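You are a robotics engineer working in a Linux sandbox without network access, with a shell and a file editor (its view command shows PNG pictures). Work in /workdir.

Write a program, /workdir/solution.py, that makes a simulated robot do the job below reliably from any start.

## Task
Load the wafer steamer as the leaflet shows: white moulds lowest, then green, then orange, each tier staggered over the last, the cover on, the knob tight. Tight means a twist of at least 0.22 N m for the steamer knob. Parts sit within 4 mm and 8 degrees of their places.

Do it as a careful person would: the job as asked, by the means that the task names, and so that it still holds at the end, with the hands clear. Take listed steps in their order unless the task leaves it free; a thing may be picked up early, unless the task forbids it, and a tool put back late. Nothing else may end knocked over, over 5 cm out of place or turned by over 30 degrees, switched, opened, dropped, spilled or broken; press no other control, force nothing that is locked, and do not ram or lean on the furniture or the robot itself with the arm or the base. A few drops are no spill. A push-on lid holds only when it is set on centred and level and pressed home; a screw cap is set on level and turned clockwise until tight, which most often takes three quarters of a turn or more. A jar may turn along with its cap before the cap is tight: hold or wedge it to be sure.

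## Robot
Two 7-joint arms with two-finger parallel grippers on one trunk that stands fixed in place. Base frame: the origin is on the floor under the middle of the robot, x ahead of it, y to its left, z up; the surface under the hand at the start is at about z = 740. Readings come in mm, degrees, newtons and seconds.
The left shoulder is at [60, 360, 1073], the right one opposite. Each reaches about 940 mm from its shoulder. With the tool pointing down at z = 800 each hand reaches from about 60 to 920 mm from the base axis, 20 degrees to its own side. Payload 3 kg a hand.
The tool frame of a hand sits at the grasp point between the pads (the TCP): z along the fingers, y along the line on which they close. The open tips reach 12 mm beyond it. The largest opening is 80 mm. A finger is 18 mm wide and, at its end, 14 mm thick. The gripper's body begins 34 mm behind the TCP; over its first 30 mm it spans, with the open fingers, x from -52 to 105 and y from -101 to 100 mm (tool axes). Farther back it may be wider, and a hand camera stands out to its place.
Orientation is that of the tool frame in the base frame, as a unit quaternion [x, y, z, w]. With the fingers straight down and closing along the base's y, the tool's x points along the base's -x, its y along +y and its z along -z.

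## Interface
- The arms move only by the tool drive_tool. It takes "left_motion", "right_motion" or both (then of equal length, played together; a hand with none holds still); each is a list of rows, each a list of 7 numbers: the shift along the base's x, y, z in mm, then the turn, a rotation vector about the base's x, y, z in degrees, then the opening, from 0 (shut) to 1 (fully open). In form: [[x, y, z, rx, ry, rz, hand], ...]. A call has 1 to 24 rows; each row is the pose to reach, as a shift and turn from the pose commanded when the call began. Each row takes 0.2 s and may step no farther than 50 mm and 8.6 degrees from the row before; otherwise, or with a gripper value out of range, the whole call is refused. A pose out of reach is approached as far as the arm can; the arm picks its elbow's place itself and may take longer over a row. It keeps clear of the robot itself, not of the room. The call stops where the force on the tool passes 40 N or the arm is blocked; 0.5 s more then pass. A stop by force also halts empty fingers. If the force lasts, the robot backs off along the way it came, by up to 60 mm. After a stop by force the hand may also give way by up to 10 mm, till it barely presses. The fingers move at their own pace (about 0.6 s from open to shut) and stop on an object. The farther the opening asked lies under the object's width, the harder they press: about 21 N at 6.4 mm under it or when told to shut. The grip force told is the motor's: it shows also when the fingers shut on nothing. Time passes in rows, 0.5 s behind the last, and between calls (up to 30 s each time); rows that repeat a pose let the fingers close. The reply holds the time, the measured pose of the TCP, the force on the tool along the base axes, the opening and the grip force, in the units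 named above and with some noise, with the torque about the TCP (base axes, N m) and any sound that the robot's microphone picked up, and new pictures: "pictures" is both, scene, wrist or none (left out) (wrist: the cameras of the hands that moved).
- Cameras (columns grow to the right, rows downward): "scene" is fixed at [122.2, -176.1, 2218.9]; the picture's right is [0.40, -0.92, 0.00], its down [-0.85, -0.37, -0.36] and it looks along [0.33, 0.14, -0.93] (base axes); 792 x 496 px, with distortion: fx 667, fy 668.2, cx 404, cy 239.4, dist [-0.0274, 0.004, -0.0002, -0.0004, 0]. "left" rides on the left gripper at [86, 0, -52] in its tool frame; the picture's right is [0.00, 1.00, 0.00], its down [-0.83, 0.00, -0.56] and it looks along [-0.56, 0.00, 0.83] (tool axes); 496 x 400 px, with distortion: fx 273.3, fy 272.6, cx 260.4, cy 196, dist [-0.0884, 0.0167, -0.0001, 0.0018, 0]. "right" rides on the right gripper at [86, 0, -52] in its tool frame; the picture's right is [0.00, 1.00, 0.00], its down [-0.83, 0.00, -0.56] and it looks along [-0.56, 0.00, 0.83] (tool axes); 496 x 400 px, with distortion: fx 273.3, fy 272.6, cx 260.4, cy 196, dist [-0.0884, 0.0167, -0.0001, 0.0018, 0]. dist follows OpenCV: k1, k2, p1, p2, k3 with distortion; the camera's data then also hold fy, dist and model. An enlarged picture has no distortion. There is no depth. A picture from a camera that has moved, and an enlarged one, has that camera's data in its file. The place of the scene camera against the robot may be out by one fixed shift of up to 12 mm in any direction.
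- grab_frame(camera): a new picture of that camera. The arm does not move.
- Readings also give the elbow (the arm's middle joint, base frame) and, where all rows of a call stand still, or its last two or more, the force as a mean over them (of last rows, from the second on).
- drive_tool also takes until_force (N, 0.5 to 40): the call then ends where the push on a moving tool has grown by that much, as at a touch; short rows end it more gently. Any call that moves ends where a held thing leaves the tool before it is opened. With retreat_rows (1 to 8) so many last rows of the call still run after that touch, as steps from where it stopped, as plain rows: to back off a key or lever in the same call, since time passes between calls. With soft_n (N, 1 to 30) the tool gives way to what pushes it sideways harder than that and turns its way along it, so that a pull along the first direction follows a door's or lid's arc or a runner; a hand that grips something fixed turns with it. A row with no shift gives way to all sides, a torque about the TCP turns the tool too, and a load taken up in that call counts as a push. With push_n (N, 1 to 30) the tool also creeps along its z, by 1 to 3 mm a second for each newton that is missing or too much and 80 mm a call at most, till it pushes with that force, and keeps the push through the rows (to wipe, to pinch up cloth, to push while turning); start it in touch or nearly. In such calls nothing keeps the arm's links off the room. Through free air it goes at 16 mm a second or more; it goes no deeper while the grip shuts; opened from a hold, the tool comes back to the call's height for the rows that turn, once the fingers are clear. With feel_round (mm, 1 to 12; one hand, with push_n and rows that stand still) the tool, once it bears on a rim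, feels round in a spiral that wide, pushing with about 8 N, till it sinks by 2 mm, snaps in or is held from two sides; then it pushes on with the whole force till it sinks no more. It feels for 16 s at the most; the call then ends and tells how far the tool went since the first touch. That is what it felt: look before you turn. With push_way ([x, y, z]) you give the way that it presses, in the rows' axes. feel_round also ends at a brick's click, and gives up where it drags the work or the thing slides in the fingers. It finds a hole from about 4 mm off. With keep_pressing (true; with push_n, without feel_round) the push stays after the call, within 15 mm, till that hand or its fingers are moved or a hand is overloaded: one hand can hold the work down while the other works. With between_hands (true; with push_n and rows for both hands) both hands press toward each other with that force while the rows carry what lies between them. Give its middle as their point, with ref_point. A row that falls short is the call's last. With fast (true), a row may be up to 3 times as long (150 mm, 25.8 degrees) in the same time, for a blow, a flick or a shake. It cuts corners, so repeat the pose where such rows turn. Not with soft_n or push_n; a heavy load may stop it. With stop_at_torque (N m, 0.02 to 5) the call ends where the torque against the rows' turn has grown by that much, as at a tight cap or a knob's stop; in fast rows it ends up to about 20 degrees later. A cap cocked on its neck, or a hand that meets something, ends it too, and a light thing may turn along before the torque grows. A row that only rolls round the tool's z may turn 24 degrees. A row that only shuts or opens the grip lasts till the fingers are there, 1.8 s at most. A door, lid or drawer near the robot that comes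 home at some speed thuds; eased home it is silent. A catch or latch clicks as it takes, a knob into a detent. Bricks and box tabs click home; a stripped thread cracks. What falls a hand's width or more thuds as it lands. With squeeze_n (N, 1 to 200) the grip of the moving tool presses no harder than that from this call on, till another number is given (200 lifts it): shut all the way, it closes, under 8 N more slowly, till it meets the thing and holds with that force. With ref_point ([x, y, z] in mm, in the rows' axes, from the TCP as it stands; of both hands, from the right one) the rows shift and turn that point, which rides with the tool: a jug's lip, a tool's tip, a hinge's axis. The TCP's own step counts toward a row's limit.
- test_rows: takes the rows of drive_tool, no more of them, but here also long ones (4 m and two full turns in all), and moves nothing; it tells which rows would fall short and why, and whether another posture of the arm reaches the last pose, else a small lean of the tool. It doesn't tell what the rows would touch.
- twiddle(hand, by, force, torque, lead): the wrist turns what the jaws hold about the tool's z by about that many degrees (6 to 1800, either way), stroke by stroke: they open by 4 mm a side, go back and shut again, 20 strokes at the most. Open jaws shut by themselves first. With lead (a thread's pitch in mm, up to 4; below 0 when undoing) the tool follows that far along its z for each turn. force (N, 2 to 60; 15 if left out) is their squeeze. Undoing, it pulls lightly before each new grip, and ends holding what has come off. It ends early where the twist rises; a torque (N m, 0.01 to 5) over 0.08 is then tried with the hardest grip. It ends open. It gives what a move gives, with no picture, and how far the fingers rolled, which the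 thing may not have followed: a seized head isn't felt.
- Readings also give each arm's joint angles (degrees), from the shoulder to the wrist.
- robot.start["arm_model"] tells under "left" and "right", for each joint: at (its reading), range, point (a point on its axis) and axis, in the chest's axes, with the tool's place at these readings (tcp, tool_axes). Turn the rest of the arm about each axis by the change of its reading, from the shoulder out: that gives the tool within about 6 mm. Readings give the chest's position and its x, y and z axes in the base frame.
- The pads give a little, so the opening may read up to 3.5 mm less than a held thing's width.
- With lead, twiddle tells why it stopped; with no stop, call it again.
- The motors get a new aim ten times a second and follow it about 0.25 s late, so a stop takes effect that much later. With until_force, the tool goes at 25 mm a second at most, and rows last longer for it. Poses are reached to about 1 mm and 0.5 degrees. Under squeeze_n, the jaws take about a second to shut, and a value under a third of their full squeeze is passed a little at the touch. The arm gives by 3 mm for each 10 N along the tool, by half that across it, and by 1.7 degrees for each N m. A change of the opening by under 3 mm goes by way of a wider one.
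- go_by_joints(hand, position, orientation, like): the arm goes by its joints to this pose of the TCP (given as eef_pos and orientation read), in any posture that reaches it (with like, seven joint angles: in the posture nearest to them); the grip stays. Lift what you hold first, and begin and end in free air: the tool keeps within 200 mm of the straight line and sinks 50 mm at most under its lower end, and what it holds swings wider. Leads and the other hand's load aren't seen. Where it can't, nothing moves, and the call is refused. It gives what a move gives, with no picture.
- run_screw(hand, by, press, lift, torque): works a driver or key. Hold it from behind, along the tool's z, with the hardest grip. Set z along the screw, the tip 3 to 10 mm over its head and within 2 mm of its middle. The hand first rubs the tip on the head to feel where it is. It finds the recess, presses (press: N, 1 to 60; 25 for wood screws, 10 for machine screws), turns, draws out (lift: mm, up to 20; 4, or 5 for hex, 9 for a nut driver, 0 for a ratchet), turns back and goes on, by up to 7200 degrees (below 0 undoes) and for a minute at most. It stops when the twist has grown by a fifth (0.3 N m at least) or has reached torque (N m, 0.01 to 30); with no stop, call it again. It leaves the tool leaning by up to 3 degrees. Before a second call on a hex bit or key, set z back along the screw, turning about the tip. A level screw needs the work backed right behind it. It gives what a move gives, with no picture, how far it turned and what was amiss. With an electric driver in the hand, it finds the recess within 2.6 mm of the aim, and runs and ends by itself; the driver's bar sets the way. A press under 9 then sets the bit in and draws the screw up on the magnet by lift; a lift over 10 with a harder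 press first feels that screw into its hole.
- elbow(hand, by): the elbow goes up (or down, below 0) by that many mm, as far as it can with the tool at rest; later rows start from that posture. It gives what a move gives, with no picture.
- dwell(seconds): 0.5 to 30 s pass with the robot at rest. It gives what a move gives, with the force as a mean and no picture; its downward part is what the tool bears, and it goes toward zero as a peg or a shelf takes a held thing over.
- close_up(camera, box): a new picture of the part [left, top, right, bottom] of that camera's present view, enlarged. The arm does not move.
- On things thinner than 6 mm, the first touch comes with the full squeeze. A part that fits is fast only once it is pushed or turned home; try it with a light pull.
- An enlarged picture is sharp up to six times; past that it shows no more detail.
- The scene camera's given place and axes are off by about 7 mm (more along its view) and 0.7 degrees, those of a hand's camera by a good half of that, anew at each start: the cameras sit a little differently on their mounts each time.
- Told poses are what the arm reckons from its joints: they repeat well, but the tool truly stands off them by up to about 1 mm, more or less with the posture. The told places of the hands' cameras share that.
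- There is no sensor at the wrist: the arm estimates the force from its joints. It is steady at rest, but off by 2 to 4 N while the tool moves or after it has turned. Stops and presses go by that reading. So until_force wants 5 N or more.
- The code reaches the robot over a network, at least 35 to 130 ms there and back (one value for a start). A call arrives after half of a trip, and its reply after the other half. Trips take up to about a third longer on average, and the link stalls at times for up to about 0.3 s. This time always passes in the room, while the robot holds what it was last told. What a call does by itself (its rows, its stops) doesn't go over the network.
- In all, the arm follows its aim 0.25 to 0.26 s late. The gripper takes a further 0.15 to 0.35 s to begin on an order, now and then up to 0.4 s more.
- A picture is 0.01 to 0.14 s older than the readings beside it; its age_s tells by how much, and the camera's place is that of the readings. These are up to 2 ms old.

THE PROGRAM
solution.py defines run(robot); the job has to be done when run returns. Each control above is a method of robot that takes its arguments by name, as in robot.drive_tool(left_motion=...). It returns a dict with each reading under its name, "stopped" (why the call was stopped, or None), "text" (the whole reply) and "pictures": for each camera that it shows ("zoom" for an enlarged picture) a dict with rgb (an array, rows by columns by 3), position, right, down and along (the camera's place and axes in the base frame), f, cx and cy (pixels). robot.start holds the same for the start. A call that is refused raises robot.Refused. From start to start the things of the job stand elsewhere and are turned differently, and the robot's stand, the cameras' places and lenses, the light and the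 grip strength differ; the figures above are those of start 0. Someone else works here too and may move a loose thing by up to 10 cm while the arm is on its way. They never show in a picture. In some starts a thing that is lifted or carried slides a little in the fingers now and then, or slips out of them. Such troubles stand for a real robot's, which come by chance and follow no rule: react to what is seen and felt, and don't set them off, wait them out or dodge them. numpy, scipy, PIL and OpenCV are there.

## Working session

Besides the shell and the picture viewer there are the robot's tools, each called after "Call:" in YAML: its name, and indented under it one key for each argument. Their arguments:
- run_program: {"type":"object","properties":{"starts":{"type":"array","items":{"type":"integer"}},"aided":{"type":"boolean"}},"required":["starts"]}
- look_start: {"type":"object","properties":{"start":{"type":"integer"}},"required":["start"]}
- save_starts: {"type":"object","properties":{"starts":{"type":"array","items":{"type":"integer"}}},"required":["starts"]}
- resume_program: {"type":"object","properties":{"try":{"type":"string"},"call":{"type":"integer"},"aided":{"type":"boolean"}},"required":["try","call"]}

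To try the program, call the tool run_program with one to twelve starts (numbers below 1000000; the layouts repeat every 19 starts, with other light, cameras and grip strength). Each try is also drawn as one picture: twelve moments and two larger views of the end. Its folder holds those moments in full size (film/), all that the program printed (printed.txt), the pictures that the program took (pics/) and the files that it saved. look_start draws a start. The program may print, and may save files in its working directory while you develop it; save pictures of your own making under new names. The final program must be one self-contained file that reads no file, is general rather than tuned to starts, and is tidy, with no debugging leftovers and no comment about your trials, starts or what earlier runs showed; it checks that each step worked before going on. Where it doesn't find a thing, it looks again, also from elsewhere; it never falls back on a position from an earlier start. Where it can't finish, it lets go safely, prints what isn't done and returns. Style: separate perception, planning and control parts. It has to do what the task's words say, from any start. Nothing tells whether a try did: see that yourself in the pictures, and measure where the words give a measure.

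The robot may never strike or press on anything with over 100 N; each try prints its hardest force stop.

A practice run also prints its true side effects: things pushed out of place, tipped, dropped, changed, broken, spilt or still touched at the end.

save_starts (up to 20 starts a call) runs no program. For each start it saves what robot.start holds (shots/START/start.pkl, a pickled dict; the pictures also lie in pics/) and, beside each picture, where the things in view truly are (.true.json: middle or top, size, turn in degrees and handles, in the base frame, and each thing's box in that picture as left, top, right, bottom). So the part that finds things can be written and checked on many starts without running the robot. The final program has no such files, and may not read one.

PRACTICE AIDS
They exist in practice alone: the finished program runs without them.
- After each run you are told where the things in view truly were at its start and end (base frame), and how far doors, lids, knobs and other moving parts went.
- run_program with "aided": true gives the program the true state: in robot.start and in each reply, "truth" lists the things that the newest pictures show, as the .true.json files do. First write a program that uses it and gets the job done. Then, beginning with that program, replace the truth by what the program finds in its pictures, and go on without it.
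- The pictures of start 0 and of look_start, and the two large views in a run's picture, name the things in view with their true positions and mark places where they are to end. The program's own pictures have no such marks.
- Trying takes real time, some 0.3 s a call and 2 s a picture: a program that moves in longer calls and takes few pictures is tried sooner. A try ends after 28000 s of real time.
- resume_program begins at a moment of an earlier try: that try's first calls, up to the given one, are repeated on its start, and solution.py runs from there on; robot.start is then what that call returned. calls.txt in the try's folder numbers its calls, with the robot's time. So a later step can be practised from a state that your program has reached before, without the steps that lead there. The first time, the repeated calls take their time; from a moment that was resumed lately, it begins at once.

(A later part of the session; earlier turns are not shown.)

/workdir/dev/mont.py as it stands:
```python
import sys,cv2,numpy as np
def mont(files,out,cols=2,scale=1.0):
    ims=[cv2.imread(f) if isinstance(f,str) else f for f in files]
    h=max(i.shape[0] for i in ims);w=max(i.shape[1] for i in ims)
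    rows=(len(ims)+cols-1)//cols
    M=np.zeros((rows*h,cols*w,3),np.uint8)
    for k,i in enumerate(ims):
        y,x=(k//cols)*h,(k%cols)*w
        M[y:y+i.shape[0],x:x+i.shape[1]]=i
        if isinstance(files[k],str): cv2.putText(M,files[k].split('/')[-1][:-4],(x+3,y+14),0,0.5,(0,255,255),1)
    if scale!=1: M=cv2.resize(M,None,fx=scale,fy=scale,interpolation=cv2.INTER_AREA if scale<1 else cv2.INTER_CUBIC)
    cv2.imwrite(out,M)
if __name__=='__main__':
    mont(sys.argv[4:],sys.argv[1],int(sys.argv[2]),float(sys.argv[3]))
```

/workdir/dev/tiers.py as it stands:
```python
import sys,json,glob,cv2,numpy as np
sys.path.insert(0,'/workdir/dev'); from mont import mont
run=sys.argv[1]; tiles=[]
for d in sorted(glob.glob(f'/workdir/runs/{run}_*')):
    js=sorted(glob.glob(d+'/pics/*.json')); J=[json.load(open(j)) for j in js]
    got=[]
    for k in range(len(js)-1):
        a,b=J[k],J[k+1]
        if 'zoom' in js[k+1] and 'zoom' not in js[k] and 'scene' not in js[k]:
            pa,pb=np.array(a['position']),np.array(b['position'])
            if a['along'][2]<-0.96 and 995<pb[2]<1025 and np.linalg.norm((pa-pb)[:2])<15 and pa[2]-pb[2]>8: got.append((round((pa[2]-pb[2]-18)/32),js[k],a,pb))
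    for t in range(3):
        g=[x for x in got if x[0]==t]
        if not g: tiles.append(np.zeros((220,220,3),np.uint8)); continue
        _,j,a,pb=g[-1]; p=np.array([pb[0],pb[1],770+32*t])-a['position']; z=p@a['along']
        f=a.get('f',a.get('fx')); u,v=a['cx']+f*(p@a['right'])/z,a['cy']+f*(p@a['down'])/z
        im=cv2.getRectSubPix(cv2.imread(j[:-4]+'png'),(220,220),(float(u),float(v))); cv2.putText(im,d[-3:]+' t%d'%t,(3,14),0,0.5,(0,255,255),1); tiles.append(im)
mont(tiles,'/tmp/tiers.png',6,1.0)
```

View /tmp/tiers.png

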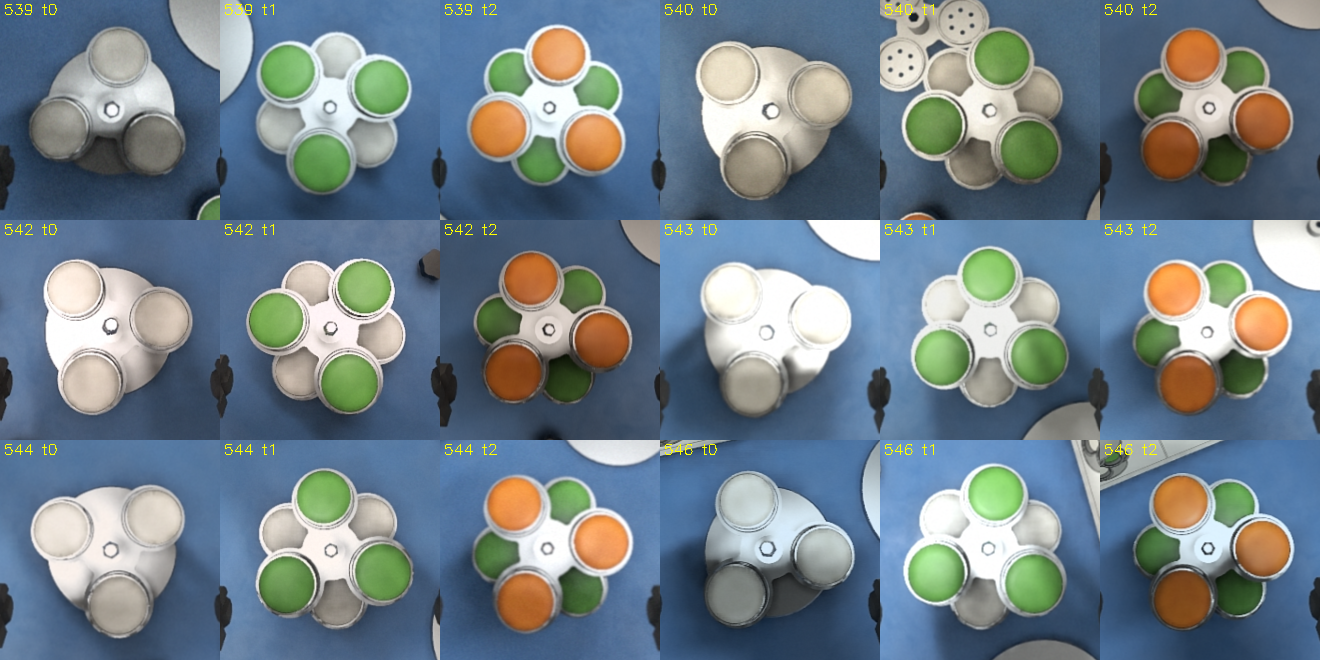

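```bash
cd /workdir && cmp solution.py <(cat src/*.py) && sed -n 1,330p src/1_perception.py; grep -nE "open\(|pickle|truth|imwrite|sleep|start [0-9]|TODO" solution.py
```

```text
# =====================================================================================
# Perception
# =====================================================================================

SIGHT_RANGE = 620.0
EDGE_SWELL = 0.4        # pixels
TABLE_WARMTH = -0.6     # log red/blue of the table in neutral light
TINTS = {"white": (0.04, -0.08), "green": (-0.35, -0.65), "orange": (0.45, -0.75)}


class Colours:
    """The pixels of a picture, and what is worked out from them."""

    def __init__(self, pixels):
        self.pixels = pixels
        smooth = self.smoothed()
        warmth = np.log((smooth[..., 0] + 8) / (smooth[..., 2] + 8))
        table = warmth < np.percentile(warmth, 5) + 0.25        # the bluest thing in the picture
        self.cast = np.float32(np.clip(np.median(warmth[table]) - TABLE_WARMTH, -0.3, 0.19))
        self.warmth = warmth - self.cast
        self.dazzled = np.median(smooth[table, 1]) > 175        # too bright to tell the colours apart
        self.faintest_edge = np.clip(2.5 * np.median(np.hypot(*self.gradients())[..., :3]), 0.7, 1.5)

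    @property
    def rgb(self):
        return np.asarray(self.pixels, np.float32)

    def smoothed(self):
        return cv2.GaussianBlur(self.rgb, (0, 0), 0.9)

    @functools.lru_cache(maxsize=2)     # they are large
    def gradients(self):
        """Slopes of red, green, blue and blueness, along the rows and down the columns."""
        smooth = self.smoothed()
        red, blue = smooth[..., 0] / np.exp(self.cast), smooth[..., 2]
        channels = np.dstack([smooth, 0.8 * blue - np.minimum(red, 1.2 * blue)])
        return [cv2.Sobel(channels, cv2.CV_32F, *order, scale=1 / 8) for order in ((1, 0), (0, 1))]

    def table_mask(self):
        """Pixels that show the blue table."""
        limit = np.where(self.rgb[..., 2] > 245, max(-0.33, -0.2 - self.cast), -0.33)      # glare leaves it paler
        return (self.warmth < limit).astype(np.float32)

    def edge_strength(self, pixels, normals, on_table):
        """Change along the normals: toward blue for an edge against the table, else of any colour."""
        change = sum(sample(g, pixels) * normals[..., k:k + 1] for k, g in enumerate(self.gradients()))
        if on_table:
            return np.maximum(change[..., 3], 0)
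        return np.sqrt((change[..., :3] ** 2).mean(axis=-1))


class View:
    """A hand camera's picture, its geometry, and which of its pixels are unobstructed."""

    def __init__(self, picture, mounting_error):
        self.picture = picture
        self.colours = Colours(picture["rgb"])
        self.clear = np.zeros(picture["rgb"].shape[:2], np.float32)
        self.clear[3:-3, 3:-3] = 1
        self.correct(mounting_error)

    def correct(self, mounting_error):
        """Apply a shift and a turn, in the camera's own axes, to its told pose."""
        axes = np.stack([self.picture[name] for name in ("right", "down", "along")], axis=1)
        self.position = self.picture["position"] + axes @ mounting_error[:3]
        self.axes = axes @ Rotation.from_rotvec(mounting_error[3:], degrees=True).as_matrix()

    def project(self, points):
        picture = self.picture
        local = (points - self.position) @ self.axes
        depth = np.maximum(local[..., 2], 1.0)
        x, y = local[..., 0] / depth, local[..., 1] / depth
        if picture.get("dist") is not None:
            k1, k2, p1, p2, k3 = picture["dist"]
            r = np.minimum(x * x + y * y, 2.5)
            gain = 1 + r * (k1 + r * (k2 + r * k3))
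            u, v = np.clip(x, -2, 2), np.clip(y, -2, 2)
            x, y = (x * gain + 2 * p1 * u * v + p2 * (r + 2 * u * u),
                    y * gain + 2 * p2 * u * v + p1 * (r + 2 * v * v))
        return np.stack([picture["cx"] + picture["f"] * x,
                         picture["cy"] + picture.get("fy", picture["f"]) * y], axis=-1)

    def pixels_per_mm(self, point):
        return self.picture["f"] / max((point - self.position) @ self.axes[:, 2], 30.0)

    def sees(self, points):
        return sample(self.clear, self.project(points)) > 0.99

    def behind(self, solids):
        """This view without the pixels that these convex solids cover."""
        view = copy.copy(self)
        view.clear = self.clear.copy()
        for solid in solids:
            hull = cv2.convexHull(np.clip(self.project(solid), -3e4, 3e4).astype(np.int32))
            cv2.fillConvexPoly(view.clear, hull, 0)
            cv2.polylines(view.clear, [hull], True, 0, 5)
        return view


def sample(image, pixels):
    """Bilinear samples of an image at any array of pixels; zero outside it."""
    flat = np.clip(pixels, -10, 1e4).reshape(-1, 2).astype(np.float32)
    padded = np.resize(flat, (len(flat) // 512 + 1, 512, 2))
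    values = cv2.remap(image, padded, None, cv2.INTER_LINEAR)
    return values.reshape(-1, *image.shape[2:])[:len(flat)].reshape(pixels.shape[:-1] + image.shape[2:])


def hand_solids(position, rotation, opening, margin):
    """What a hand's camera sees of its own hand, as convex solids."""
    boxes = np.concatenate([finger_boxes(opening), HAND_BOXES[:1]]) + [-margin, margin]
    return [position + np.array(list(itertools.product(*box))) @ rotation.T for box in boxes]


def span(limit, step):
    return np.arange(-limit, limit + step / 2, step)


def grid(*ranges):
    return np.array(list(itertools.product(*(np.atleast_1d(r) for r in ranges))), float)


def best_supported(matches, expected=None):
    """The match that lies best on edges; one near the expected match wins if it is nearly as good."""
    def merit(match):
        surprise = 0.0 if expected is None else (np.linalg.norm(match.position - expected.position)
                                                 + 30 * np.linalg.norm((match.rotation - expected.rotation) @ UP))
        return match.support * min(match.visible / 0.3, 1) - np.interp(surprise, (0, 6, 25, 50), (0, 0.12, 0.16, 1))

    return max(matches, key=merit)


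@dataclass(frozen=True, eq=False)
class Match:
    """An outline laid over a view.

    It is moved by steps of six numbers: a shift along and a turn about `axes`, the turn
    through `pivot`, which is a point of the part's frame.
    """
    view: View
    outline: np.ndarray
    position: np.ndarray
    rotation: np.ndarray
    on_table: bool = True
    axes: np.ndarray = field(default_factory=lambda: np.eye(3))
    pivot: np.ndarray = field(default_factory=lambda: np.zeros(3))
    support: float = 0.0    # the share of the visible outline that lies on an edge
    visible: float = 0.0

    @property
    def yaw(self):
        return bearing(self.rotation[:, 0])

    @property
    def lean(self):
        return float(np.degrees(np.arccos(min(self.rotation[2, 2], 1.0))))

    @property
    def coverage(self):
        return self.support * self.visible

    @property
    def convincing(self):
        return self.support > 0.5 and self.visible > 0.2

    def poses(self, steps):
        rotations = Rotation.from_rotvec(steps[:, 3:] @ self.axes.T, degrees=True).as_matrix() @ self.rotation
        return self.position + steps[:, :3] @ self.axes.T + (self.rotation - rotations) @ self.pivot, rotations

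    def moved(self, step):
        positions, rotations = self.poses(np.array([step], float))
        return replace(self, position=positions[0], rotation=rotations[0])

    def trace(self, steps):
        """Pixels and picture normals of the outline after each step."""
        positions, rotations = self.poses(steps)
        turned = rotations.transpose(0, 2, 1)
        points = positions[:, None] + self.outline[:, :3] @ turned
        pixels = self.view.project(points)
        along = self.view.project(points + 0.1 * np.cross(UP, self.outline[:, 3:]) @ turned) - pixels
        normals = along[..., ::-1] * [-1, 1]
        return pixels, normals / (np.linalg.norm(normals, axis=-1, keepdims=True) + 1e-9)

    def scores(self, steps):
        """How well the outline lies on edges after each step."""
        scores = []
        for chunk in np.array_split(steps, len(steps) // 1000 + 1):
            pixels, normals = self.trace(chunk)
            across = self.view.colours.edge_strength(pixels, normals, self.on_table)
            along = self.view.colours.edge_strength(pixels, normals[..., ::-1] * [-1, 1], False)
            seen = sample(self.view.clear, pixels)
            scores.append((seen * across / (across + 2 * along + 5)).sum(axis=1) / (seen.sum(axis=1) + 5))
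        return np.concatenate(scores)

    def shortlist(self, count, *ranges):
        """This match at the highest few peaks of the score, among all steps in these six ranges."""
        steps = grid(*ranges)
        scores = self.scores(steps).reshape([np.size(r) for r in ranges])
        peaks = np.flatnonzero(scores == ndimage.maximum_filter(scores, 3))
        return [self.moved(steps[k]) for k in peaks[np.argsort(-scores.ravel()[peaks])[:count]]]

    def search(self, *ranges):
        return self.shortlist(1, *ranges)[0]

    def nearest_edges(self, pixels, normals, reach):
        """For each outline point: the offset to an edge along its normal, and whether there is one."""
        offsets = np.linspace(-reach, reach, 2 * int(np.ceil(reach * 2)) + 1)
        probes = pixels[:, None] + offsets[:, None] * normals[:, None]
        strength = self.view.colours.edge_strength(probes, normals[:, None], self.on_table)
        before, middle, after = strength[:, :-2], strength[:, 1:-1], strength[:, 2:]
        peaks = middle * ((middle >= before) & (middle > after)) * np.exp(-(offsets[1:-1] / reach) ** 2)
        best = np.arange(len(pixels)), peaks.argmax(axis=1)
        fraction = (after[best] - before[best]) / (4 * middle[best] - 2 * (before[best] + after[best]) + 1e-6)
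        found = offsets[1:-1][best[1]] + np.clip(fraction, -1, 1) * (offsets[1] - offsets[0])
        return found, peaks[best] > self.view.colours.faintest_edge

    def misfit(self, swell, window):
        """For each outline point: whether it is seen and has an edge, the offset to it, and what moves it."""
        pixels, normals = self.trace(np.vstack([np.zeros(6), 0.05 * np.eye(6)]))
        seen = sample(self.view.clear, pixels[0]) > 0.99
        offsets, found = self.nearest_edges(pixels[0] + swell * normals[0], normals[0], window)
        return seen, seen & found, offsets, ((pixels[1:] - pixels[0]) * normals[0]).sum(axis=-1).T / 0.05

    def refine(self, freedom, reach=4.0, other_views=()):
        """Pull the outline onto edges within `reach` mm; `freedom` scales each of the six numbers.

        A seventh unknown takes up the swelling of outlines by blur and glare.
        """
        freedom = np.asarray(freedom, float)
        scale = self.view.pixels_per_mm(self.position + self.rotation @ self.outline[:, :3].mean(axis=0))
        tolerance = max(0.8, 0.25 * scale)
        match, total = self, np.zeros(7)
        for window in np.geomspace(max(reach * scale, 4 * tolerance), 3 * tolerance, 5):
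            misfits = [replace(match, view=view).misfit(EDGE_SWELL * total[6], window)
                       for view in (self.view, *other_views)]
            seen, found, offsets, slopes = map(np.concatenate, zip(*misfits))
            slopes = np.column_stack([slopes * freedom, np.full(len(slopes), EDGE_SWELL)])
            step = np.zeros(7)
            for spread in np.geomspace(2 * window, window / 3.5, 6):
                weights = found / (1 + ((offsets - slopes @ step) / spread) ** 2) ** 2
                step = np.linalg.solve(slopes.T * weights @ slopes + np.eye(7),
                                       slopes.T * weights @ offsets - total)
            total += step
            match = match.moved(step[:6] * freedom)
        fits = found & (np.abs(offsets - slopes @ step) < tolerance)
        return replace(match, support=fits.sum() / max(seen.sum(), 1), visible=seen.mean())


class TableGrid:
    """A level raster over the room in front of the robot."""
    STEP = 2.0
    xs = np.arange(200.0, 1200.0, STEP)
    ys = np.arange(-900.0, 900.0, STEP)
    cells = np.stack(np.meshgrid(xs, ys, [0.0], indexing="ij"), axis=-1)[:, :, 0].astype(np.float32)


def find_discs(view, radius, z, threshold):
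    """Centres of level circles of this size that are less blue than their surroundings."""
    pixels = view.project(TableGrid.cells + z * UP)
    seen = cv2.erode((sample(view.clear, pixels) > 0.99).astype(np.uint8), np.ones((3, 3)))
    warmth = cv2.GaussianBlur(np.minimum(sample(view.colours.warmth, pixels), 0.25), (0, 0), 0.7)
    slopes = np.gradient(warmth)
    weight = seen / (np.hypot(*slopes) + 0.03)
    half = int(radius / TableGrid.STEP) + 3
    offsets = np.mgrid[-half:half + 1, -half:half + 1]
    distance = np.hypot(*offsets) + 1e-6
    ring = np.exp(-((distance - radius / TableGrid.STEP) / 0.8) ** 2)
    score = -sum(cv2.filter2D(slope * weight, -1, ring * offset / distance / ring.sum())
                 for slope, offset in zip(slopes, offsets))
    peaks = (score > threshold) & (score == cv2.dilate(score, np.ones((half, half))))
    return list(TableGrid.cells[peaks][np.argsort(-score[peaks])] + z * UP)


def candidate_poses(view, kind, table_z):
    radius, height = kind.disc
    centres = [at_height(c, table_z) for c in find_discs(view, radius, table_z + height, 0.36)[:16]]
    if kind is not LEAF:
        return [(centre, 0.0) for centre in centres]
    poses = []
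    for a, b in itertools.permutations(centres, 2):
        if abs(level_distance(a, b) - SEAT_DISTANCE * np.sqrt(3)) < 6:
            middle = (a + b) / 2 + SEAT_DISTANCE / 2 * heading(bearing(b - a) + 90)
            poses.append((middle, bearing(a - middle)))
    return poses


def confirm(view, table, kind, position, yaw):
    """The fitted outline, if the view shows a part of this kind about there, on the table."""
    match = Match(view, kind.outline, position, about_z(yaw))
    if kind is KNOB:
        match = match.search((-1, 0, 1), (-1, 0, 1), 0, 0, 0, np.arange(0, 60, 5))
    match = match.refine([5, 5, 0, 0, 0, 5 if kind in (LEAF, KNOB) else 0])
    if match.visible < 0.6 or (kind is LEAF and match.coverage < 0.63):     # two lobes also fit its mirror image
        return None
    scaled = match.refine([5, 5, 5, 0, 0, 1], 2.0)
    if abs(scaled.position[2] - position[2]) > 0.045 * (view.position[2] - position[2]):
        return None
    points = match.position + kind.outline[:, :3] @ match.rotation.T
    away = 6 * kind.outline[:, 3:] @ match.rotation.T
    seen = view.sees(points)
    outside, inside = (sample(table, view.project(points + sign * away))[seen].mean() for sign in (1, -1))
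    if scaled.support > (0.4 if kind in (FOOT, COVER) else 0.65) and outside > 0.25 and inside < 0.25:
        return replace(match, support=scaled.support)
    return None


def detect_parts(view, table_z):
    """The parts that this view shows standing on the table."""
    table, parts = view.colours.table_mask(), []
    for kind in (COVER, FOOT, LEAF, MOULD, KNOB):
        matches = [confirm(view, table, kind, position, yaw)
                   for position, yaw in candidate_poses(view, kind, table_z)
                   if np.linalg.norm(position - view.position) < SIGHT_RANGE]
        for match in sorted(filter(None, matches), key=lambda m: -m.support):
            if all(level_distance(match.position, other.position) > kind.disc[0] + other.kind.disc[0] - 4
                   for other in parts):
                tints = [mould_tint(view, match.position)] if kind is MOULD else []
                parts.append(Part(kind, match.position, match.yaw, tints))
    return parts


def mould_tint(view, position):
    """Log red/green and blue/green of a mould's filling, and a weight that is low under glare."""
    points = position + np.vstack([circle(r, MOULD.height - 1, 16)[:, :3] for r in (5, 10, 15)])
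    seen = view.sees(points)
    if not seen.any():
        return 0.0, 0.0, 1e-6
    red, green, blue = np.median(sample(view.colours.rgb, view.project(points[seen])), axis=0) + 4
    return np.log(red / green), np.log(blue / green), 0.02 ** (green > 235) * 0.001 ** view.colours.dazzled
```

Call:
run_program:
  starts: [558,559,560,561,562,563,564,565,566,567]

```text
start 558: the program ran to its end; ended at 861 s after 369 calls; force stops 0; side effects: none; picture: runs/052_start558/film.png
truly, at the start (base frame, mm): steamer foot middle [658.0, 108.0, 810.0], turned 1.0 degrees; steamer leaf middle [458.0, 314.0, 756.0], turned -90.0 degrees; white sago mould middle [449.0, 167.0, 749.0], turned -63.0 degrees; white sago mould middle [522.0, -407.0, 749.0], turned 54.0 degrees; white sago mould middle [464.0, -252.0, 749.0], turned -96.0 degrees; steamer leaf middle [671.0, 296.0, 756.0], turned -45.0 degrees; green sago mould middle [799.0, -312.0, 749.0], turned -6.0 degrees; green sago mould middle [517.0, 44.0, 749.0], turned 32.0 degrees; green sago mould middle [545.0, -113.0, 749.0], turned 81.0 degrees; steamer leaf middle [577.0, 549.0, 756.0], turned -68.0 degrees; orange sago mould middle [449.0, -52.0, 749.0], turned -174.0 degrees; orange sago mould middle [437.0, -389.0, 749.0], turned -9.0 degrees; orange sago mould middle [579.0, -306.0, 749.0], turned -106.0 degrees; drip cover middle [717.0, -73.0, 751.0], turned -92.0 degrees; steamer knob middle [445.0, 71.0, 750.0], turned 99.0 degrees
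truly, at the end (base frame, mm): steamer foot middle [660.0, 108.0, 810.0], turned -6.0 degrees; steamer leaf middle [649.0, 116.0, 806.0], turned -126.0 degrees; white sago mould middle [667.0, 158.0, 770.0], turned -10.0 degrees; white sago mould middle [614.0, 89.0, 770.0], turned -103.0 degrees; white sago mould middle [700.0, 79.0, 770.0], turned -103.0 degrees; steamer leaf middle [648.0, 104.0, 774.0], turned -67.0 degrees; green sago mould middle [620.0, 138.0, 802.0], turned -13.0 degrees; green sago mould middle [654.0, 58.0, 802.0], turned -16.0 degrees; green sago mould middle [705.0, 129.0, 802.0], turned 103.0 degrees; steamer leaf middle [648.0, 103.0, 838.0], turned -67.0 degrees; orange sago mould middle [666.0, 158.0, 834.0], turned -106.0 degrees; drip cover middle [659.0, 109.0, 859.0], turned -101.0 degrees; steamer knob middle [660.0, 108.0, 880.0], turned 62.0 degrees
leaf 1: the fingers met something above the leaf
white mould 3: the mould left the fingers
The knob went 22 degrees past the cover; its last twist read 0.38 N m.
The steamer is loaded and its knob is tight.

start 559: the program ran to its end; ended at 835 s after 339 calls; force stops 0; side effects: none; picture: runs/052_start559/film.png
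truly, at the start (base frame, mm): steamer foot middle [651.0, -52.0, 810.0], turned -103.0 degrees; steamer leaf middle [549.0, 169.0, 756.0], turned -86.0 degrees; white sago mould middle [796.0, -54.0, 749.0], turned 97.0 degrees; white sago mould middle [482.0, -233.0, 749.0], turned -171.0 degrees; white sago mould middle [487.0, -431.0, 749.0], turned 41.0 degrees; steamer leaf middle [765.0, 160.0, 756.0], turned 15.0 degrees; green sago mould middle [773.0, -534.0, 749.0], turned 26.0 degrees; green sago mould middle [595.0, -210.0, 749.0], turned -91.0 degrees; green sago mould middle [856.0, -413.0, 749.0], turned 170.0 degrees; steamer leaf middle [747.0, 415.0, 756.0], turned 50.0 degrees; orange sago mould middle [524.0, -133.0, 749.0], turned 3.0 degrees; orange sago mould middle [537.0, -324.0, 749.0], turned 74.0 degrees; orange sago mould middle [596.0, -585.0, 749.0], turned 137.0 degrees; drip cover middle [746.0, -268.0, 751.0], turned -86.0 degrees; steamer knob middle [490.0, 1.0, 750.0], turned -100.0 degrees
truly, at the end (base frame, mm): steamer foot middle [654.0, -54.0, 810.0], turned -104.0 degrees; steamer leaf middle [651.0, -42.0, 774.0], turned -164.0 degrees; white sago mould middle [703.0, -65.0, 770.0], turned -54.0 degrees; white sago mould middle [620.0, -90.0, 770.0], turned -24.0 degrees; steamer leaf middle [658.0, -66.0, 806.0], turned 16.0 degrees; green sago mould middle [607.0, -42.0, 802.0], turned 25.0 degrees; green sago mould middle [690.0, -18.0, 802.0], turned -92.0 degrees; green sago mould middle [669.0, -102.0, 802.0], turned -21.0 degrees; steamer leaf middle [651.0, -42.0, 838.0], turned -164.0 degrees; orange sago mould middle [641.0, -7.0, 834.0], turned -118.0 degrees; orange sago mould middle [620.0, -90.0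, 834.0], turned 122.0 degrees; drip cover middle [654.0, -54.0, 859.0], turned -91.0 degrees; steamer knob middle [654.0, -54.0, 880.0], turned -135.0 degrees
The knob went 18 degrees past the cover; its last twist read 0.36 N m.
The steamer is loaded and its knob is tight.

start 560: the program ran to its end; ended at 942 s after 401 calls; force stops 0; side effects: none; picture: runs/052_start560/film.png
truly, at the start (base frame, mm): steamer foot middle [763.0, 121.0, 810.0], turned -91.0 degrees; steamer leaf middle [639.0, 321.0, 756.0], turned -83.0 degrees; white sago mould middle [678.0, -24.0, 749.0], turned -36.0 degrees; white sago mould middle [573.0, -333.0, 749.0], turned 105.0 degrees; white sago mould middle [674.0, -191.0, 749.0], turned -7.0 degrees; steamer leaf middle [827.0, 317.0, 756.0], turned 3.0 degrees; green sago mould middle [633.0, 128.0, 749.0], turned 38.0 degrees; green sago mould middle [914.0, -245.0, 749.0], turned -166.0 degrees; green sago mould middle [764.0, -275.0, 749.0], turned -104.0 degrees; steamer leaf middle [751.0, 521.0, 756.0], turned 82.0 degrees; orange sago mould middle [654.0, -115.0, 749.0], turned 4.0 degrees; orange sago mould middle [657.0, -274.0, 749.0], turned 52.0 degrees; orange sago mould middle [815.0, -386.0, 749.0], turned 109.0 degrees; drip cover middle [854.0, -75.0, 751.0], turned -91.0 degrees; steamer knob middle [900.0, 155.0, 750.0], turned 99.0 degrees
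truly, at the end (base frame, mm): steamer foot middle [766.0, 131.0, 810.0], turned -97.0 degrees; steamer leaf middle [759.0, 120.0, 774.0], turned -37.0 degrees; white sago mould middle [816.0, 124.0, 770.0], turned -41.0 degrees; white sago mould middle [736.0, 90.0, 770.0], turned -111.0 degrees; white sago mould middle [747.0, 175.0, 770.0], turned -23.0 degrees; steamer leaf middle [759.0, 120.0, 838.0], turned -37.0 degrees; green sago mould middle [797.0, 171.0, 802.0], turned 33.0 degrees; green sago mould middle [785.0, 84.0, 802.0], turned 148.0 degrees; green sago mould middle [718.0, 137.0, 802.0], turned 160.0 degrees; steamer leaf middle [771.0, 119.0, 806.0], turned 22.0 degrees; orange sago mould middle [737.0, 91.0, 834.0], turned 94.0 degrees; drip cover middle [766.0, 131.0, 859.0], turned -77.0 degrees; steamer knob middle [766.0, 131.0, 880.0], turned 162.0 degrees
The knob went 22 degrees past the cover; its last twist read 0.37 N m.
The steamer is loaded and its knob is tight.

start 561: the program ran to its end; ended at 829 s after 350 calls; force stops 0; side effects: none; picture: runs/052_start561/film.png
truly, at the start (base frame, mm): steamer foot middle [655.0, 50.0, 810.0], turned -90.0 degrees; steamer leaf middle [538.0, 248.0, 756.0], turned -80.0 degrees; white sago mould middle [485.0, 14.0, 749.0], turned 48.0 degrees; white sago mould middle [551.0, -436.0, 749.0], turned 44.0 degrees; white sago mould middle [504.0, -257.0, 749.0], turned -86.0 degrees; steamer leaf middle [725.0, 247.0, 756.0], turned -47.0 degrees; green sago mould middle [473.0, -183.0, 749.0], turned -92.0 degrees; green sago mould middle [535.0, -72.0, 749.0], turned 12.0 degrees; green sago mould middle [795.0, -391.0, 749.0], turned -119.0 degrees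; steamer leaf middle [552.0, 484.0, 756.0], turned 170.0 degrees; orange sago mould middle [590.0, -223.0, 749.0], turned -69.0 degrees; orange sago mould middle [599.0, -308.0, 749.0], turned 91.0 degrees; orange sago mould middle [701.0, -343.0, 749.0], turned -176.0 degrees; drip cover middle [747.0, -178.0, 751.0], turned -102.0 degrees; steamer knob middle [519.0, 96.0, 750.0], turned 168.0 degrees; leaflet middle [976.0, 134.0, 873.0], turned -89.0 degrees
truly, at the end (base frame, mm): steamer foot middle [653.0, 49.0, 810.0], turned -93.0 degrees; steamer leaf middle [647.0, 38.0, 774.0], turned -33.0 degrees; white sago mould middle [703.0, 46.0, 770.0], turned 44.0 degrees; white sago mould middle [626.0, 6.0, 770.0], turned 17.0 degrees; white sago mould middle [631.0, 93.0, 770.0], turned -88.0 degrees; steamer leaf middle [641.0, 49.0, 806.0], turned -93.0 degrees; green sago mould middle [681.0, 90.0, 802.0], turned -85.0 degrees; green sago mould middle [604.0, 50.0, 802.0], turned 10.0 degrees; green sago mould middle [676.0, 5.0, 802.0], turned -122.0 degrees; steamer leaf middle [648.0, 60.0, 838.0], turned -153.0 degrees; orange sago mould middle [631.0, 93.0, 834.0], turned -112.0 degrees; drip cover middle [654.0, 49.0, 859.0], turned -106.0 degrees; steamer knob middle [653.0, 49.0, 880.0], turned 121.0 degrees
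leaf 1: the leaf is no longer where it was
The knob went 22 degrees past the cover; its last twist read 0.32 N m.
The steamer is loaded and its knob is tight.

start 562: the program ran to its end; ended at 853 s after 364 calls; force stops 0; side effects: none; picture: runs/052_start562/film.png
truly, at the start (base frame, mm): steamer foot middle [638.0, -44.0, 810.0], turned -87.0 degrees; steamer leaf middle [471.0, 70.0, 756.0], turned 178.0 degrees; white sago mould middle [508.0, -76.0, 749.0], turned 71.0 degrees; white sago mould middle [620.0, -585.0, 749.0], turned -8.0 degrees; white sago mould middle [433.0, -403.0, 749.0], turned -109.0 degrees; steamer leaf middle [681.0, 185.0, 756.0], turned -42.0 degrees; green sago mould middle [454.0, -298.0, 749.0], turned -96.0 degrees; green sago mould middle [481.0, -188.0, 749.0], turned -72.0 degrees; green sago mould middle [640.0, -421.0, 749.0], turned 21.0 degrees; steamer leaf middle [612.0, 420.0, 756.0], turned 65.0 degrees; orange sago mould middle [538.0, -270.0, 749.0], turned -79.0 degrees; orange sago mould middle [517.0, -383.0, 749.0], turned 162.0 degrees; orange sago mould middle [453.0, -552.0, 749.0], turned 114.0 degrees; drip cover middle [686.0, -238.0, 751.0], turned 8.0 degrees; steamer knob middle [415.0, -58.0, 750.0], turned -35.0 degrees; leaflet middle [953.0, 3.0, 873.0], turned -88.0 degrees
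truly, at the end (base frame, mm): steamer foot middle [639.0, -45.0, 810.0], turned -92.0 degrees; steamer leaf middle [633.0, -34.0, 774.0], turned -151.0 degrees; white sago mould middle [613.0, -88.0, 770.0], turned -164.0 degrees; steamer leaf middle [627.0, -45.0, 806.0], turned -91.0 degrees; green sago mould middle [588.0, -44.0, 802.0], turned -100.0 degrees; green sago mould middle [663.0, -89.0, 802.0], turned 16.0 degrees; steamer leaf middle [652.0, -45.0, 838.0], turned 89.0 degrees; orange sago mould middle [614.0, -86.0, 834.0], turned 118.0 degrees; drip cover middle [639.0, -45.0, 859.0], turned 3.0 degrees; steamer knob middle [639.0, -45.0, 880.0], turned -70.0 degrees
orange mould 3: the mould left the fingers
The knob went 22 degrees past the cover; its last twist read 0.34 N m.
The steamer is loaded and its knob is tight.

start 563: the program ran to its end; ended at 851 s after 351 calls; force stops 0; side effects: none; picture: runs/052_start563/film.png
truly, at the start (base frame, mm): steamer foot middle [707.0, -45.0, 810.0], turned -92.0 degrees; steamer leaf middle [582.0, 154.0, 756.0], turned -78.0 degrees; white sago mould middle [602.0, -290.0, 749.0], turned -151.0 degrees; white sago mould middle [803.0, -435.0, 749.0], turned -49.0 degrees; white sago mould middle [532.0, -110.0, 749.0], turned 108.0 degrees; steamer leaf middle [786.0, 161.0, 756.0], turned -42.0 degrees; green sago mould middle [519.0, -204.0, 749.0], turned 117.0 degrees; green sago mould middle [639.0, -182.0, 749.0], turned 129.0 degrees; green sago mould middle [732.0, -536.0, 749.0], turned 135.0 degrees; steamer leaf middle [758.0, 386.0, 756.0], turned 100.0 degrees; orange sago mould middle [601.0, -564.0, 749.0], turned 155.0 degrees; orange sago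 mould middle [546.0, -451.0, 749.0], turned -162.0 degrees; orange sago mould middle [643.0, -410.0, 749.0], turned 122.0 degrees; drip cover middle [798.0, -243.0, 751.0], turned -89.0 degrees; steamer knob middle [574.0, -11.0, 750.0], turned 57.0 degrees
truly, at the end (base frame, mm): steamer foot middle [709.0, -44.0, 810.0], turned -96.0 degrees; steamer leaf middle [704.0, -33.0, 774.0], turned -157.0 degrees; white sago mould middle [759.0, -50.0, 770.0], turned 164.0 degrees; white sago mould middle [689.0, 2.0, 770.0], turned -33.0 degrees; white sago mould middle [678.0, -84.0, 770.0], turned 34.0 degrees; steamer leaf middle [702.0, -55.0, 838.0], turned -36.0 degrees; green sago mould middle [738.0, -5.0, 802.0], turned 123.0 degrees; green sago mould middle [729.0, -91.0, 802.0], turned 66.0 degrees; green sago mould middle [659.0, -38.0, 802.0], turned 131.0 degrees; steamer leaf middle [714.0, -56.0, 806.0], turned 23.0 degrees; orange sago mould middle [680.0, -84.0, 834.0], turned 122.0 degrees; drip cover middle [710.0, -45.0, 859.0], turned -93.0 degrees; steamer knob middle [709.0, -44.0, 880.0], turned 14.0 degrees
The knob went 19 degrees past the cover; its last twist read 0.39 N m.
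The steamer is loaded and its knob is tight.

start 564: the program ran to its end; ended at 963 s after 401 calls; force stops 0; side effects: none; picture: runs/052_start564/film.png
truly, at the start (base frame, mm): steamer foot middle [776.0, 38.0, 810.0], turned -175.0 degrees; steamer leaf middle [539.0, 246.0, 756.0], turned -83.0 degrees; white sago mould middle [526.0, -54.0, 749.0], turned -82.0 degrees; white sago mould middle [486.0, -416.0, 749.0], turned -170.0 degrees; white sago mould middle [480.0, -300.0, 749.0], turned -99.0 degrees; steamer leaf middle [733.0, 281.0, 756.0], turned -39.0 degrees; green sago mould middle [547.0, -170.0, 749.0], turned 124.0 degrees; green sago mould middle [663.0, -303.0, 749.0], turned 67.0 degrees; green sago mould middle [639.0, -485.0, 749.0], turned -15.0 degrees; steamer leaf middle [725.0, 499.0, 756.0], turned -81.0 degrees; orange sago mould middle [577.0, -298.0, 749.0], turned 6.0 degrees; orange sago mould middle [851.0, -305.0, 749.0], turned -126.0 degrees; orange sago mould middle [631.0, -384.0, 749.0], turned -7.0 degrees; drip cover middle [707.0, -164.0, 751.0], turned -90.0 degrees; steamer knob middle [612.0, 20.0, 750.0], turned 151.0 degrees
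truly, at the end (base frame, mm): steamer foot middle [737.0, 53.0, 810.0], turned 173.0 degrees; steamer leaf middle [727.0, 60.0, 806.0], turned -127.0 degrees; white sago mould middle [777.0, 22.0, 770.0], turned -93.0 degrees; white sago mould middle [691.0, 33.0, 770.0], turned -11.0 degrees; white sago mould middle [743.0, 103.0, 770.0], turned -90.0 degrees; steamer leaf middle [726.0, 48.0, 774.0], turned -66.0 degrees; green sago mould middle [782.0, 72.0, 802.0], turned 142.0 degrees; green sago mould middle [697.0, 83.0, 802.0], turned 116.0 degrees; green sago mould middle [731.0, 2.0, 802.0], turned -36.0 degrees; steamer leaf middle [726.0, 48.0, 838.0], turned -67.0 degrees; orange sago mould middle [743.0, 102.0, 834.0], turned -45.0 degrees; orange sago mould middle [692.0, 33.0, 834.0], turned -137.0 degrees; drip cover middle [738.0, 52.0, 859.0], turned -121.0 degrees; steamer knob middle [737.0, 53.0, 880.0], turned 107.0 degrees
leaf 3: the leaf left the fingers
cover: the cover left the fingers
The knob went 23 degrees past the cover; its last twist read 0.46 N m.
The steamer is loaded and its knob is tight.

start 565: the program ran to its end; ended at 1086 s after 491 calls; force stops 0; side effects: none; picture: runs/052_start565/film.png
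truly, at the start (base frame, mm): steamer foot middle [740.0, 90.0, 810.0], turned 94.0 degrees; steamer leaf middle [536.0, 272.0, 756.0], turned -86.0 degrees; white sago mould middle [495.0, 102.0, 749.0], turned 83.0 degrees; white sago mould middle [508.0, -167.0, 749.0], turned -83.0 degrees; white sago mould middle [682.0, -398.0, 749.0], turned 110.0 degrees; steamer leaf middle [721.0, 296.0, 756.0], turned -45.0 degrees; green sago mould middle [524.0, -64.0, 749.0], turned 136.0 degrees; green sago mould middle [853.0, -256.0, 749.0], turned 41.0 degrees; green sago mould middle [711.0, -245.0, 749.0], turned 159.0 degrees; steamer leaf middle [638.0, 539.0, 756.0], turned -95.0 degrees; orange sago mould middle [588.0, -149.0, 749.0], turned -103.0 degrees; orange sago mould middle [473.0, -280.0, 749.0], turned -169.0 degrees; orange sago mould middle [565.0, -278.0, 749.0], turned 23.0 degrees; drip cover middle [734.0, -103.0, 751.0], turned -89.0 degrees; steamer knob middle [621.0, 57.0, 750.0], turned -76.0 degrees
truly, at the end (base frame, mm): steamer foot middle [741.0, 89.0, 810.0], turned 90.0 degrees; steamer leaf middle [735.0, 78.0, 774.0], turned -30.0 degrees; white sago mould middle [717.0, 132.0, 770.0], turned 150.0 degrees; white sago mould middle [791.0, 88.0, 770.0], turned -87.0 degrees; white sago mould middle [716.0, 46.0, 770.0], turned -104.0 degrees; steamer leaf middle [735.0, 78.0, 838.0], turned -30.0 degrees; green sago mould middle [767.0, 132.0, 802.0], turned 132.0 degrees; green sago mould middle [766.0, 45.0, 802.0], turned 48.0 degrees; green sago mould middle [692.0, 89.0, 802.0], turned -144.0 degrees; steamer leaf middle [729.0, 89.0, 806.0], turned -90.0 degrees; orange sago mould middle [717.0, 45.0, 834.0],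 turned 137.0 degrees; drip cover middle [742.0, 89.0, 859.0], turned -43.0 degrees; steamer knob middle [741.0, 89.0, 880.0], turned -119.0 degrees
leaf 1: things round the leaf are not as they were
green mould 3: the mould left the fingers
orange mould 1: the mould left the fingers
orange mould 2: the seat is not seen
The knob went 22 degrees past the cover; its last twist read 0.38 N m.
The steamer is loaded and its knob is tight.

start 566: the program ran to its end; ended at 833 s after 354 calls; force stops 0; side effects: none; picture: runs/052_start566/film.png
truly, at the start (base frame, mm): steamer foot middle [589.0, 90.0, 810.0], turned -94.0 degrees; steamer leaf middle [453.0, 308.0, 756.0], turned -128.0 degrees; white sago mould middle [363.0, 0.0, 749.0], turned -139.0 degrees; white sago mould middle [436.0, -288.0, 749.0], turned 176.0 degrees; white sago mould middle [399.0, -136.0, 749.0], turned -6.0 degrees; steamer leaf middle [680.0, 314.0, 756.0], turned -7.0 degrees; green sago mould middle [528.0, -295.0, 749.0], turned 85.0 degrees; green sago mould middle [490.0, -56.0, 749.0], turned 33.0 degrees; green sago mould middle [498.0, -165.0, 749.0], turned 160.0 degrees; steamer leaf middle [516.0, 524.0, 756.0], turned -14.0 degrees; orange sago mould middle [680.0, -269.0, 749.0], turned 111.0 degrees; orange sago mould middle [360.0, -214.0, 749.0], turned -104.0 degrees; orange sago mould middle [553.0, -399.0, 749.0], turned 145.0 degrees; drip cover middle [656.0, -113.0, 751.0], turned -95.0 degrees; steamer knob middle [375.0, 121.0, 750.0], turned -63.0 degrees; leaflet middle [902.0, 1.0, 873.0], turned -91.0 degrees
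truly, at the end (base frame, mm): steamer foot middle [587.0, 90.0, 810.0], turned -96.0 degrees; steamer leaf middle [583.0, 102.0, 774.0], turned -156.0 degrees; white sago mould middle [568.0, 136.0, 770.0], turned -131.0 degrees; white sago mould middle [559.0, 50.0, 770.0], turned -106.0 degrees; white sago mould middle [637.0, 85.0, 770.0], turned 11.0 degrees; steamer leaf middle [593.0, 79.0, 806.0], turned 24.0 degrees; green sago mould middle [608.0, 44.0, 802.0], turned 83.0 degrees; green sago mould middle [538.0, 95.0, 802.0], turned 10.0 degrees; green sago mould middle [617.0, 130.0, 802.0], turned 158.0 degrees; steamer leaf middle [580.0, 80.0, 838.0], turned -36.0 degrees; orange sago mould middle [567.0, 136.0, 834.0], turned -106.0 degrees; drip cover middle [588.0, 91.0, 859.0], turned -97.0 degrees; steamer knob middle [587.0, 90.0, 880.0], turned -95.0 degrees
leaf 2: the fingers met something above the leaf
The knob went 19 degrees past the cover; its last twist read 0.39 N m.
The steamer is loaded and its knob is tight.

start 567: the program ran to its end; ended at 980 s after 405 calls; force stops 0; side effects: none; picture: runs/052_start567/film.png
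truly, at the start (base frame, mm): steamer foot middle [563.0, 119.0, 810.0], turned -93.0 degrees; steamer leaf middle [452.0, 336.0, 756.0], turned -94.0 degrees; white sago mould middle [367.0, -1.0, 749.0], turned -23.0 degrees; white sago mould middle [380.0, -82.0, 749.0], turned -167.0 degrees; white sago mould middle [358.0, 148.0, 749.0], turned 100.0 degrees; steamer leaf middle [652.0, 346.0, 756.0], turned 79.0 degrees; green sago mould middle [449.0, 151.0, 749.0], turned -3.0 degrees; green sago mould middle [473.0, -61.0, 749.0], turned -64.0 degrees; green sago mould middle [660.0, -210.0, 749.0], turned 77.0 degrees; steamer leaf middle [608.0, 616.0, 756.0], turned -171.0 degrees; orange sago mould middle [484.0, -210.0, 749.0], turned 55.0 degrees; orange sago mould middle [393.0, -275.0, 749.0], turned -62.0 degrees; orange sago mould middle [647.0, -314.0, 749.0], turned -141.0 degrees; drip cover middle [624.0, -75.0, 751.0], turned -90.0 degrees; steamer knob middle [703.0, 72.0, 750.0], turned -90.0 degrees
truly, at the end (base frame, mm): steamer foot middle [565.0, 119.0, 810.0], turned -83.0 degrees; steamer leaf middle [552.0, 117.0, 806.0], turned -83.0 degrees; white sago mould middle [534.0, 159.0, 770.0], turned 137.0 degrees; steamer leaf middle [577.0, 120.0, 774.0], turned 97.0 degrees; green sago mould middle [515.0, 112.0, 802.0], turned 17.0 degrees; green sago mould middle [585.0, 164.0, 802.0], turned -19.0 degrees; steamer leaf middle [557.0, 129.0, 838.0], turned -143.0 degrees; orange sago mould middle [534.0, 159.0, 834.0], turned 51.0 degrees; drip cover middle [565.0, 119.0, 859.0], turned -95.0 degrees; steamer knob middle [565.0, 119.0, 880.0], turned -130.0 degrees
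leaf 3: the leaf does not go down the rod
leaf 3: the leaf left the fingers
The knob went 22 degrees past the cover; its last twist read 0.45 N m.
The steamer is loaded and its knob is tight.
```

```bash
cd /workdir && python3 dev/tiers.py 052 && python3 dev/mont.py /tmp/ends.png 4 0.5 $(for d in runs/052_*; do ls $d/film/11_*; done) && grep -B4 -A1 "met something above" runs/051_start539/log.txt | cut -c1-260; pkill -f memmon; cmp solution.py runs/052_start567/solution.py && echo same
```

```text
  #50 picture 23 drive_tool
  FIT 23 fit_standing [680.04 305.59 738.28] yaw 105.0 lean [0. 0.] sup 0.99 vis 0.93
  #51 142.3 l [680.9,304.0,799.5] F[2.1,4.9,-0.5] Tz0.24 w46.1/0.0 q[36,56,-28,84,-12,74,-47]  
  #52 144.3 l [681.8,303.2,770.1] F[0.2,-1.4,-0.8] Tz0.05 w46.1/0.0 q[35,59,-27,82,-11,72,-45] {'until_force': 8.0} ['the left forearm leant on something, up to 9 N']
leaf 1: the fingers met something above the leaf
  #53 147.2 l [681.1,303.2,948.1] F[1.6,-2.2,-0.7] Tz0.02 w46.1/0.0 q[39,42,-31,85,-15,84,-51]  ['the left forearm leant on something, up to 8 N']
same
```

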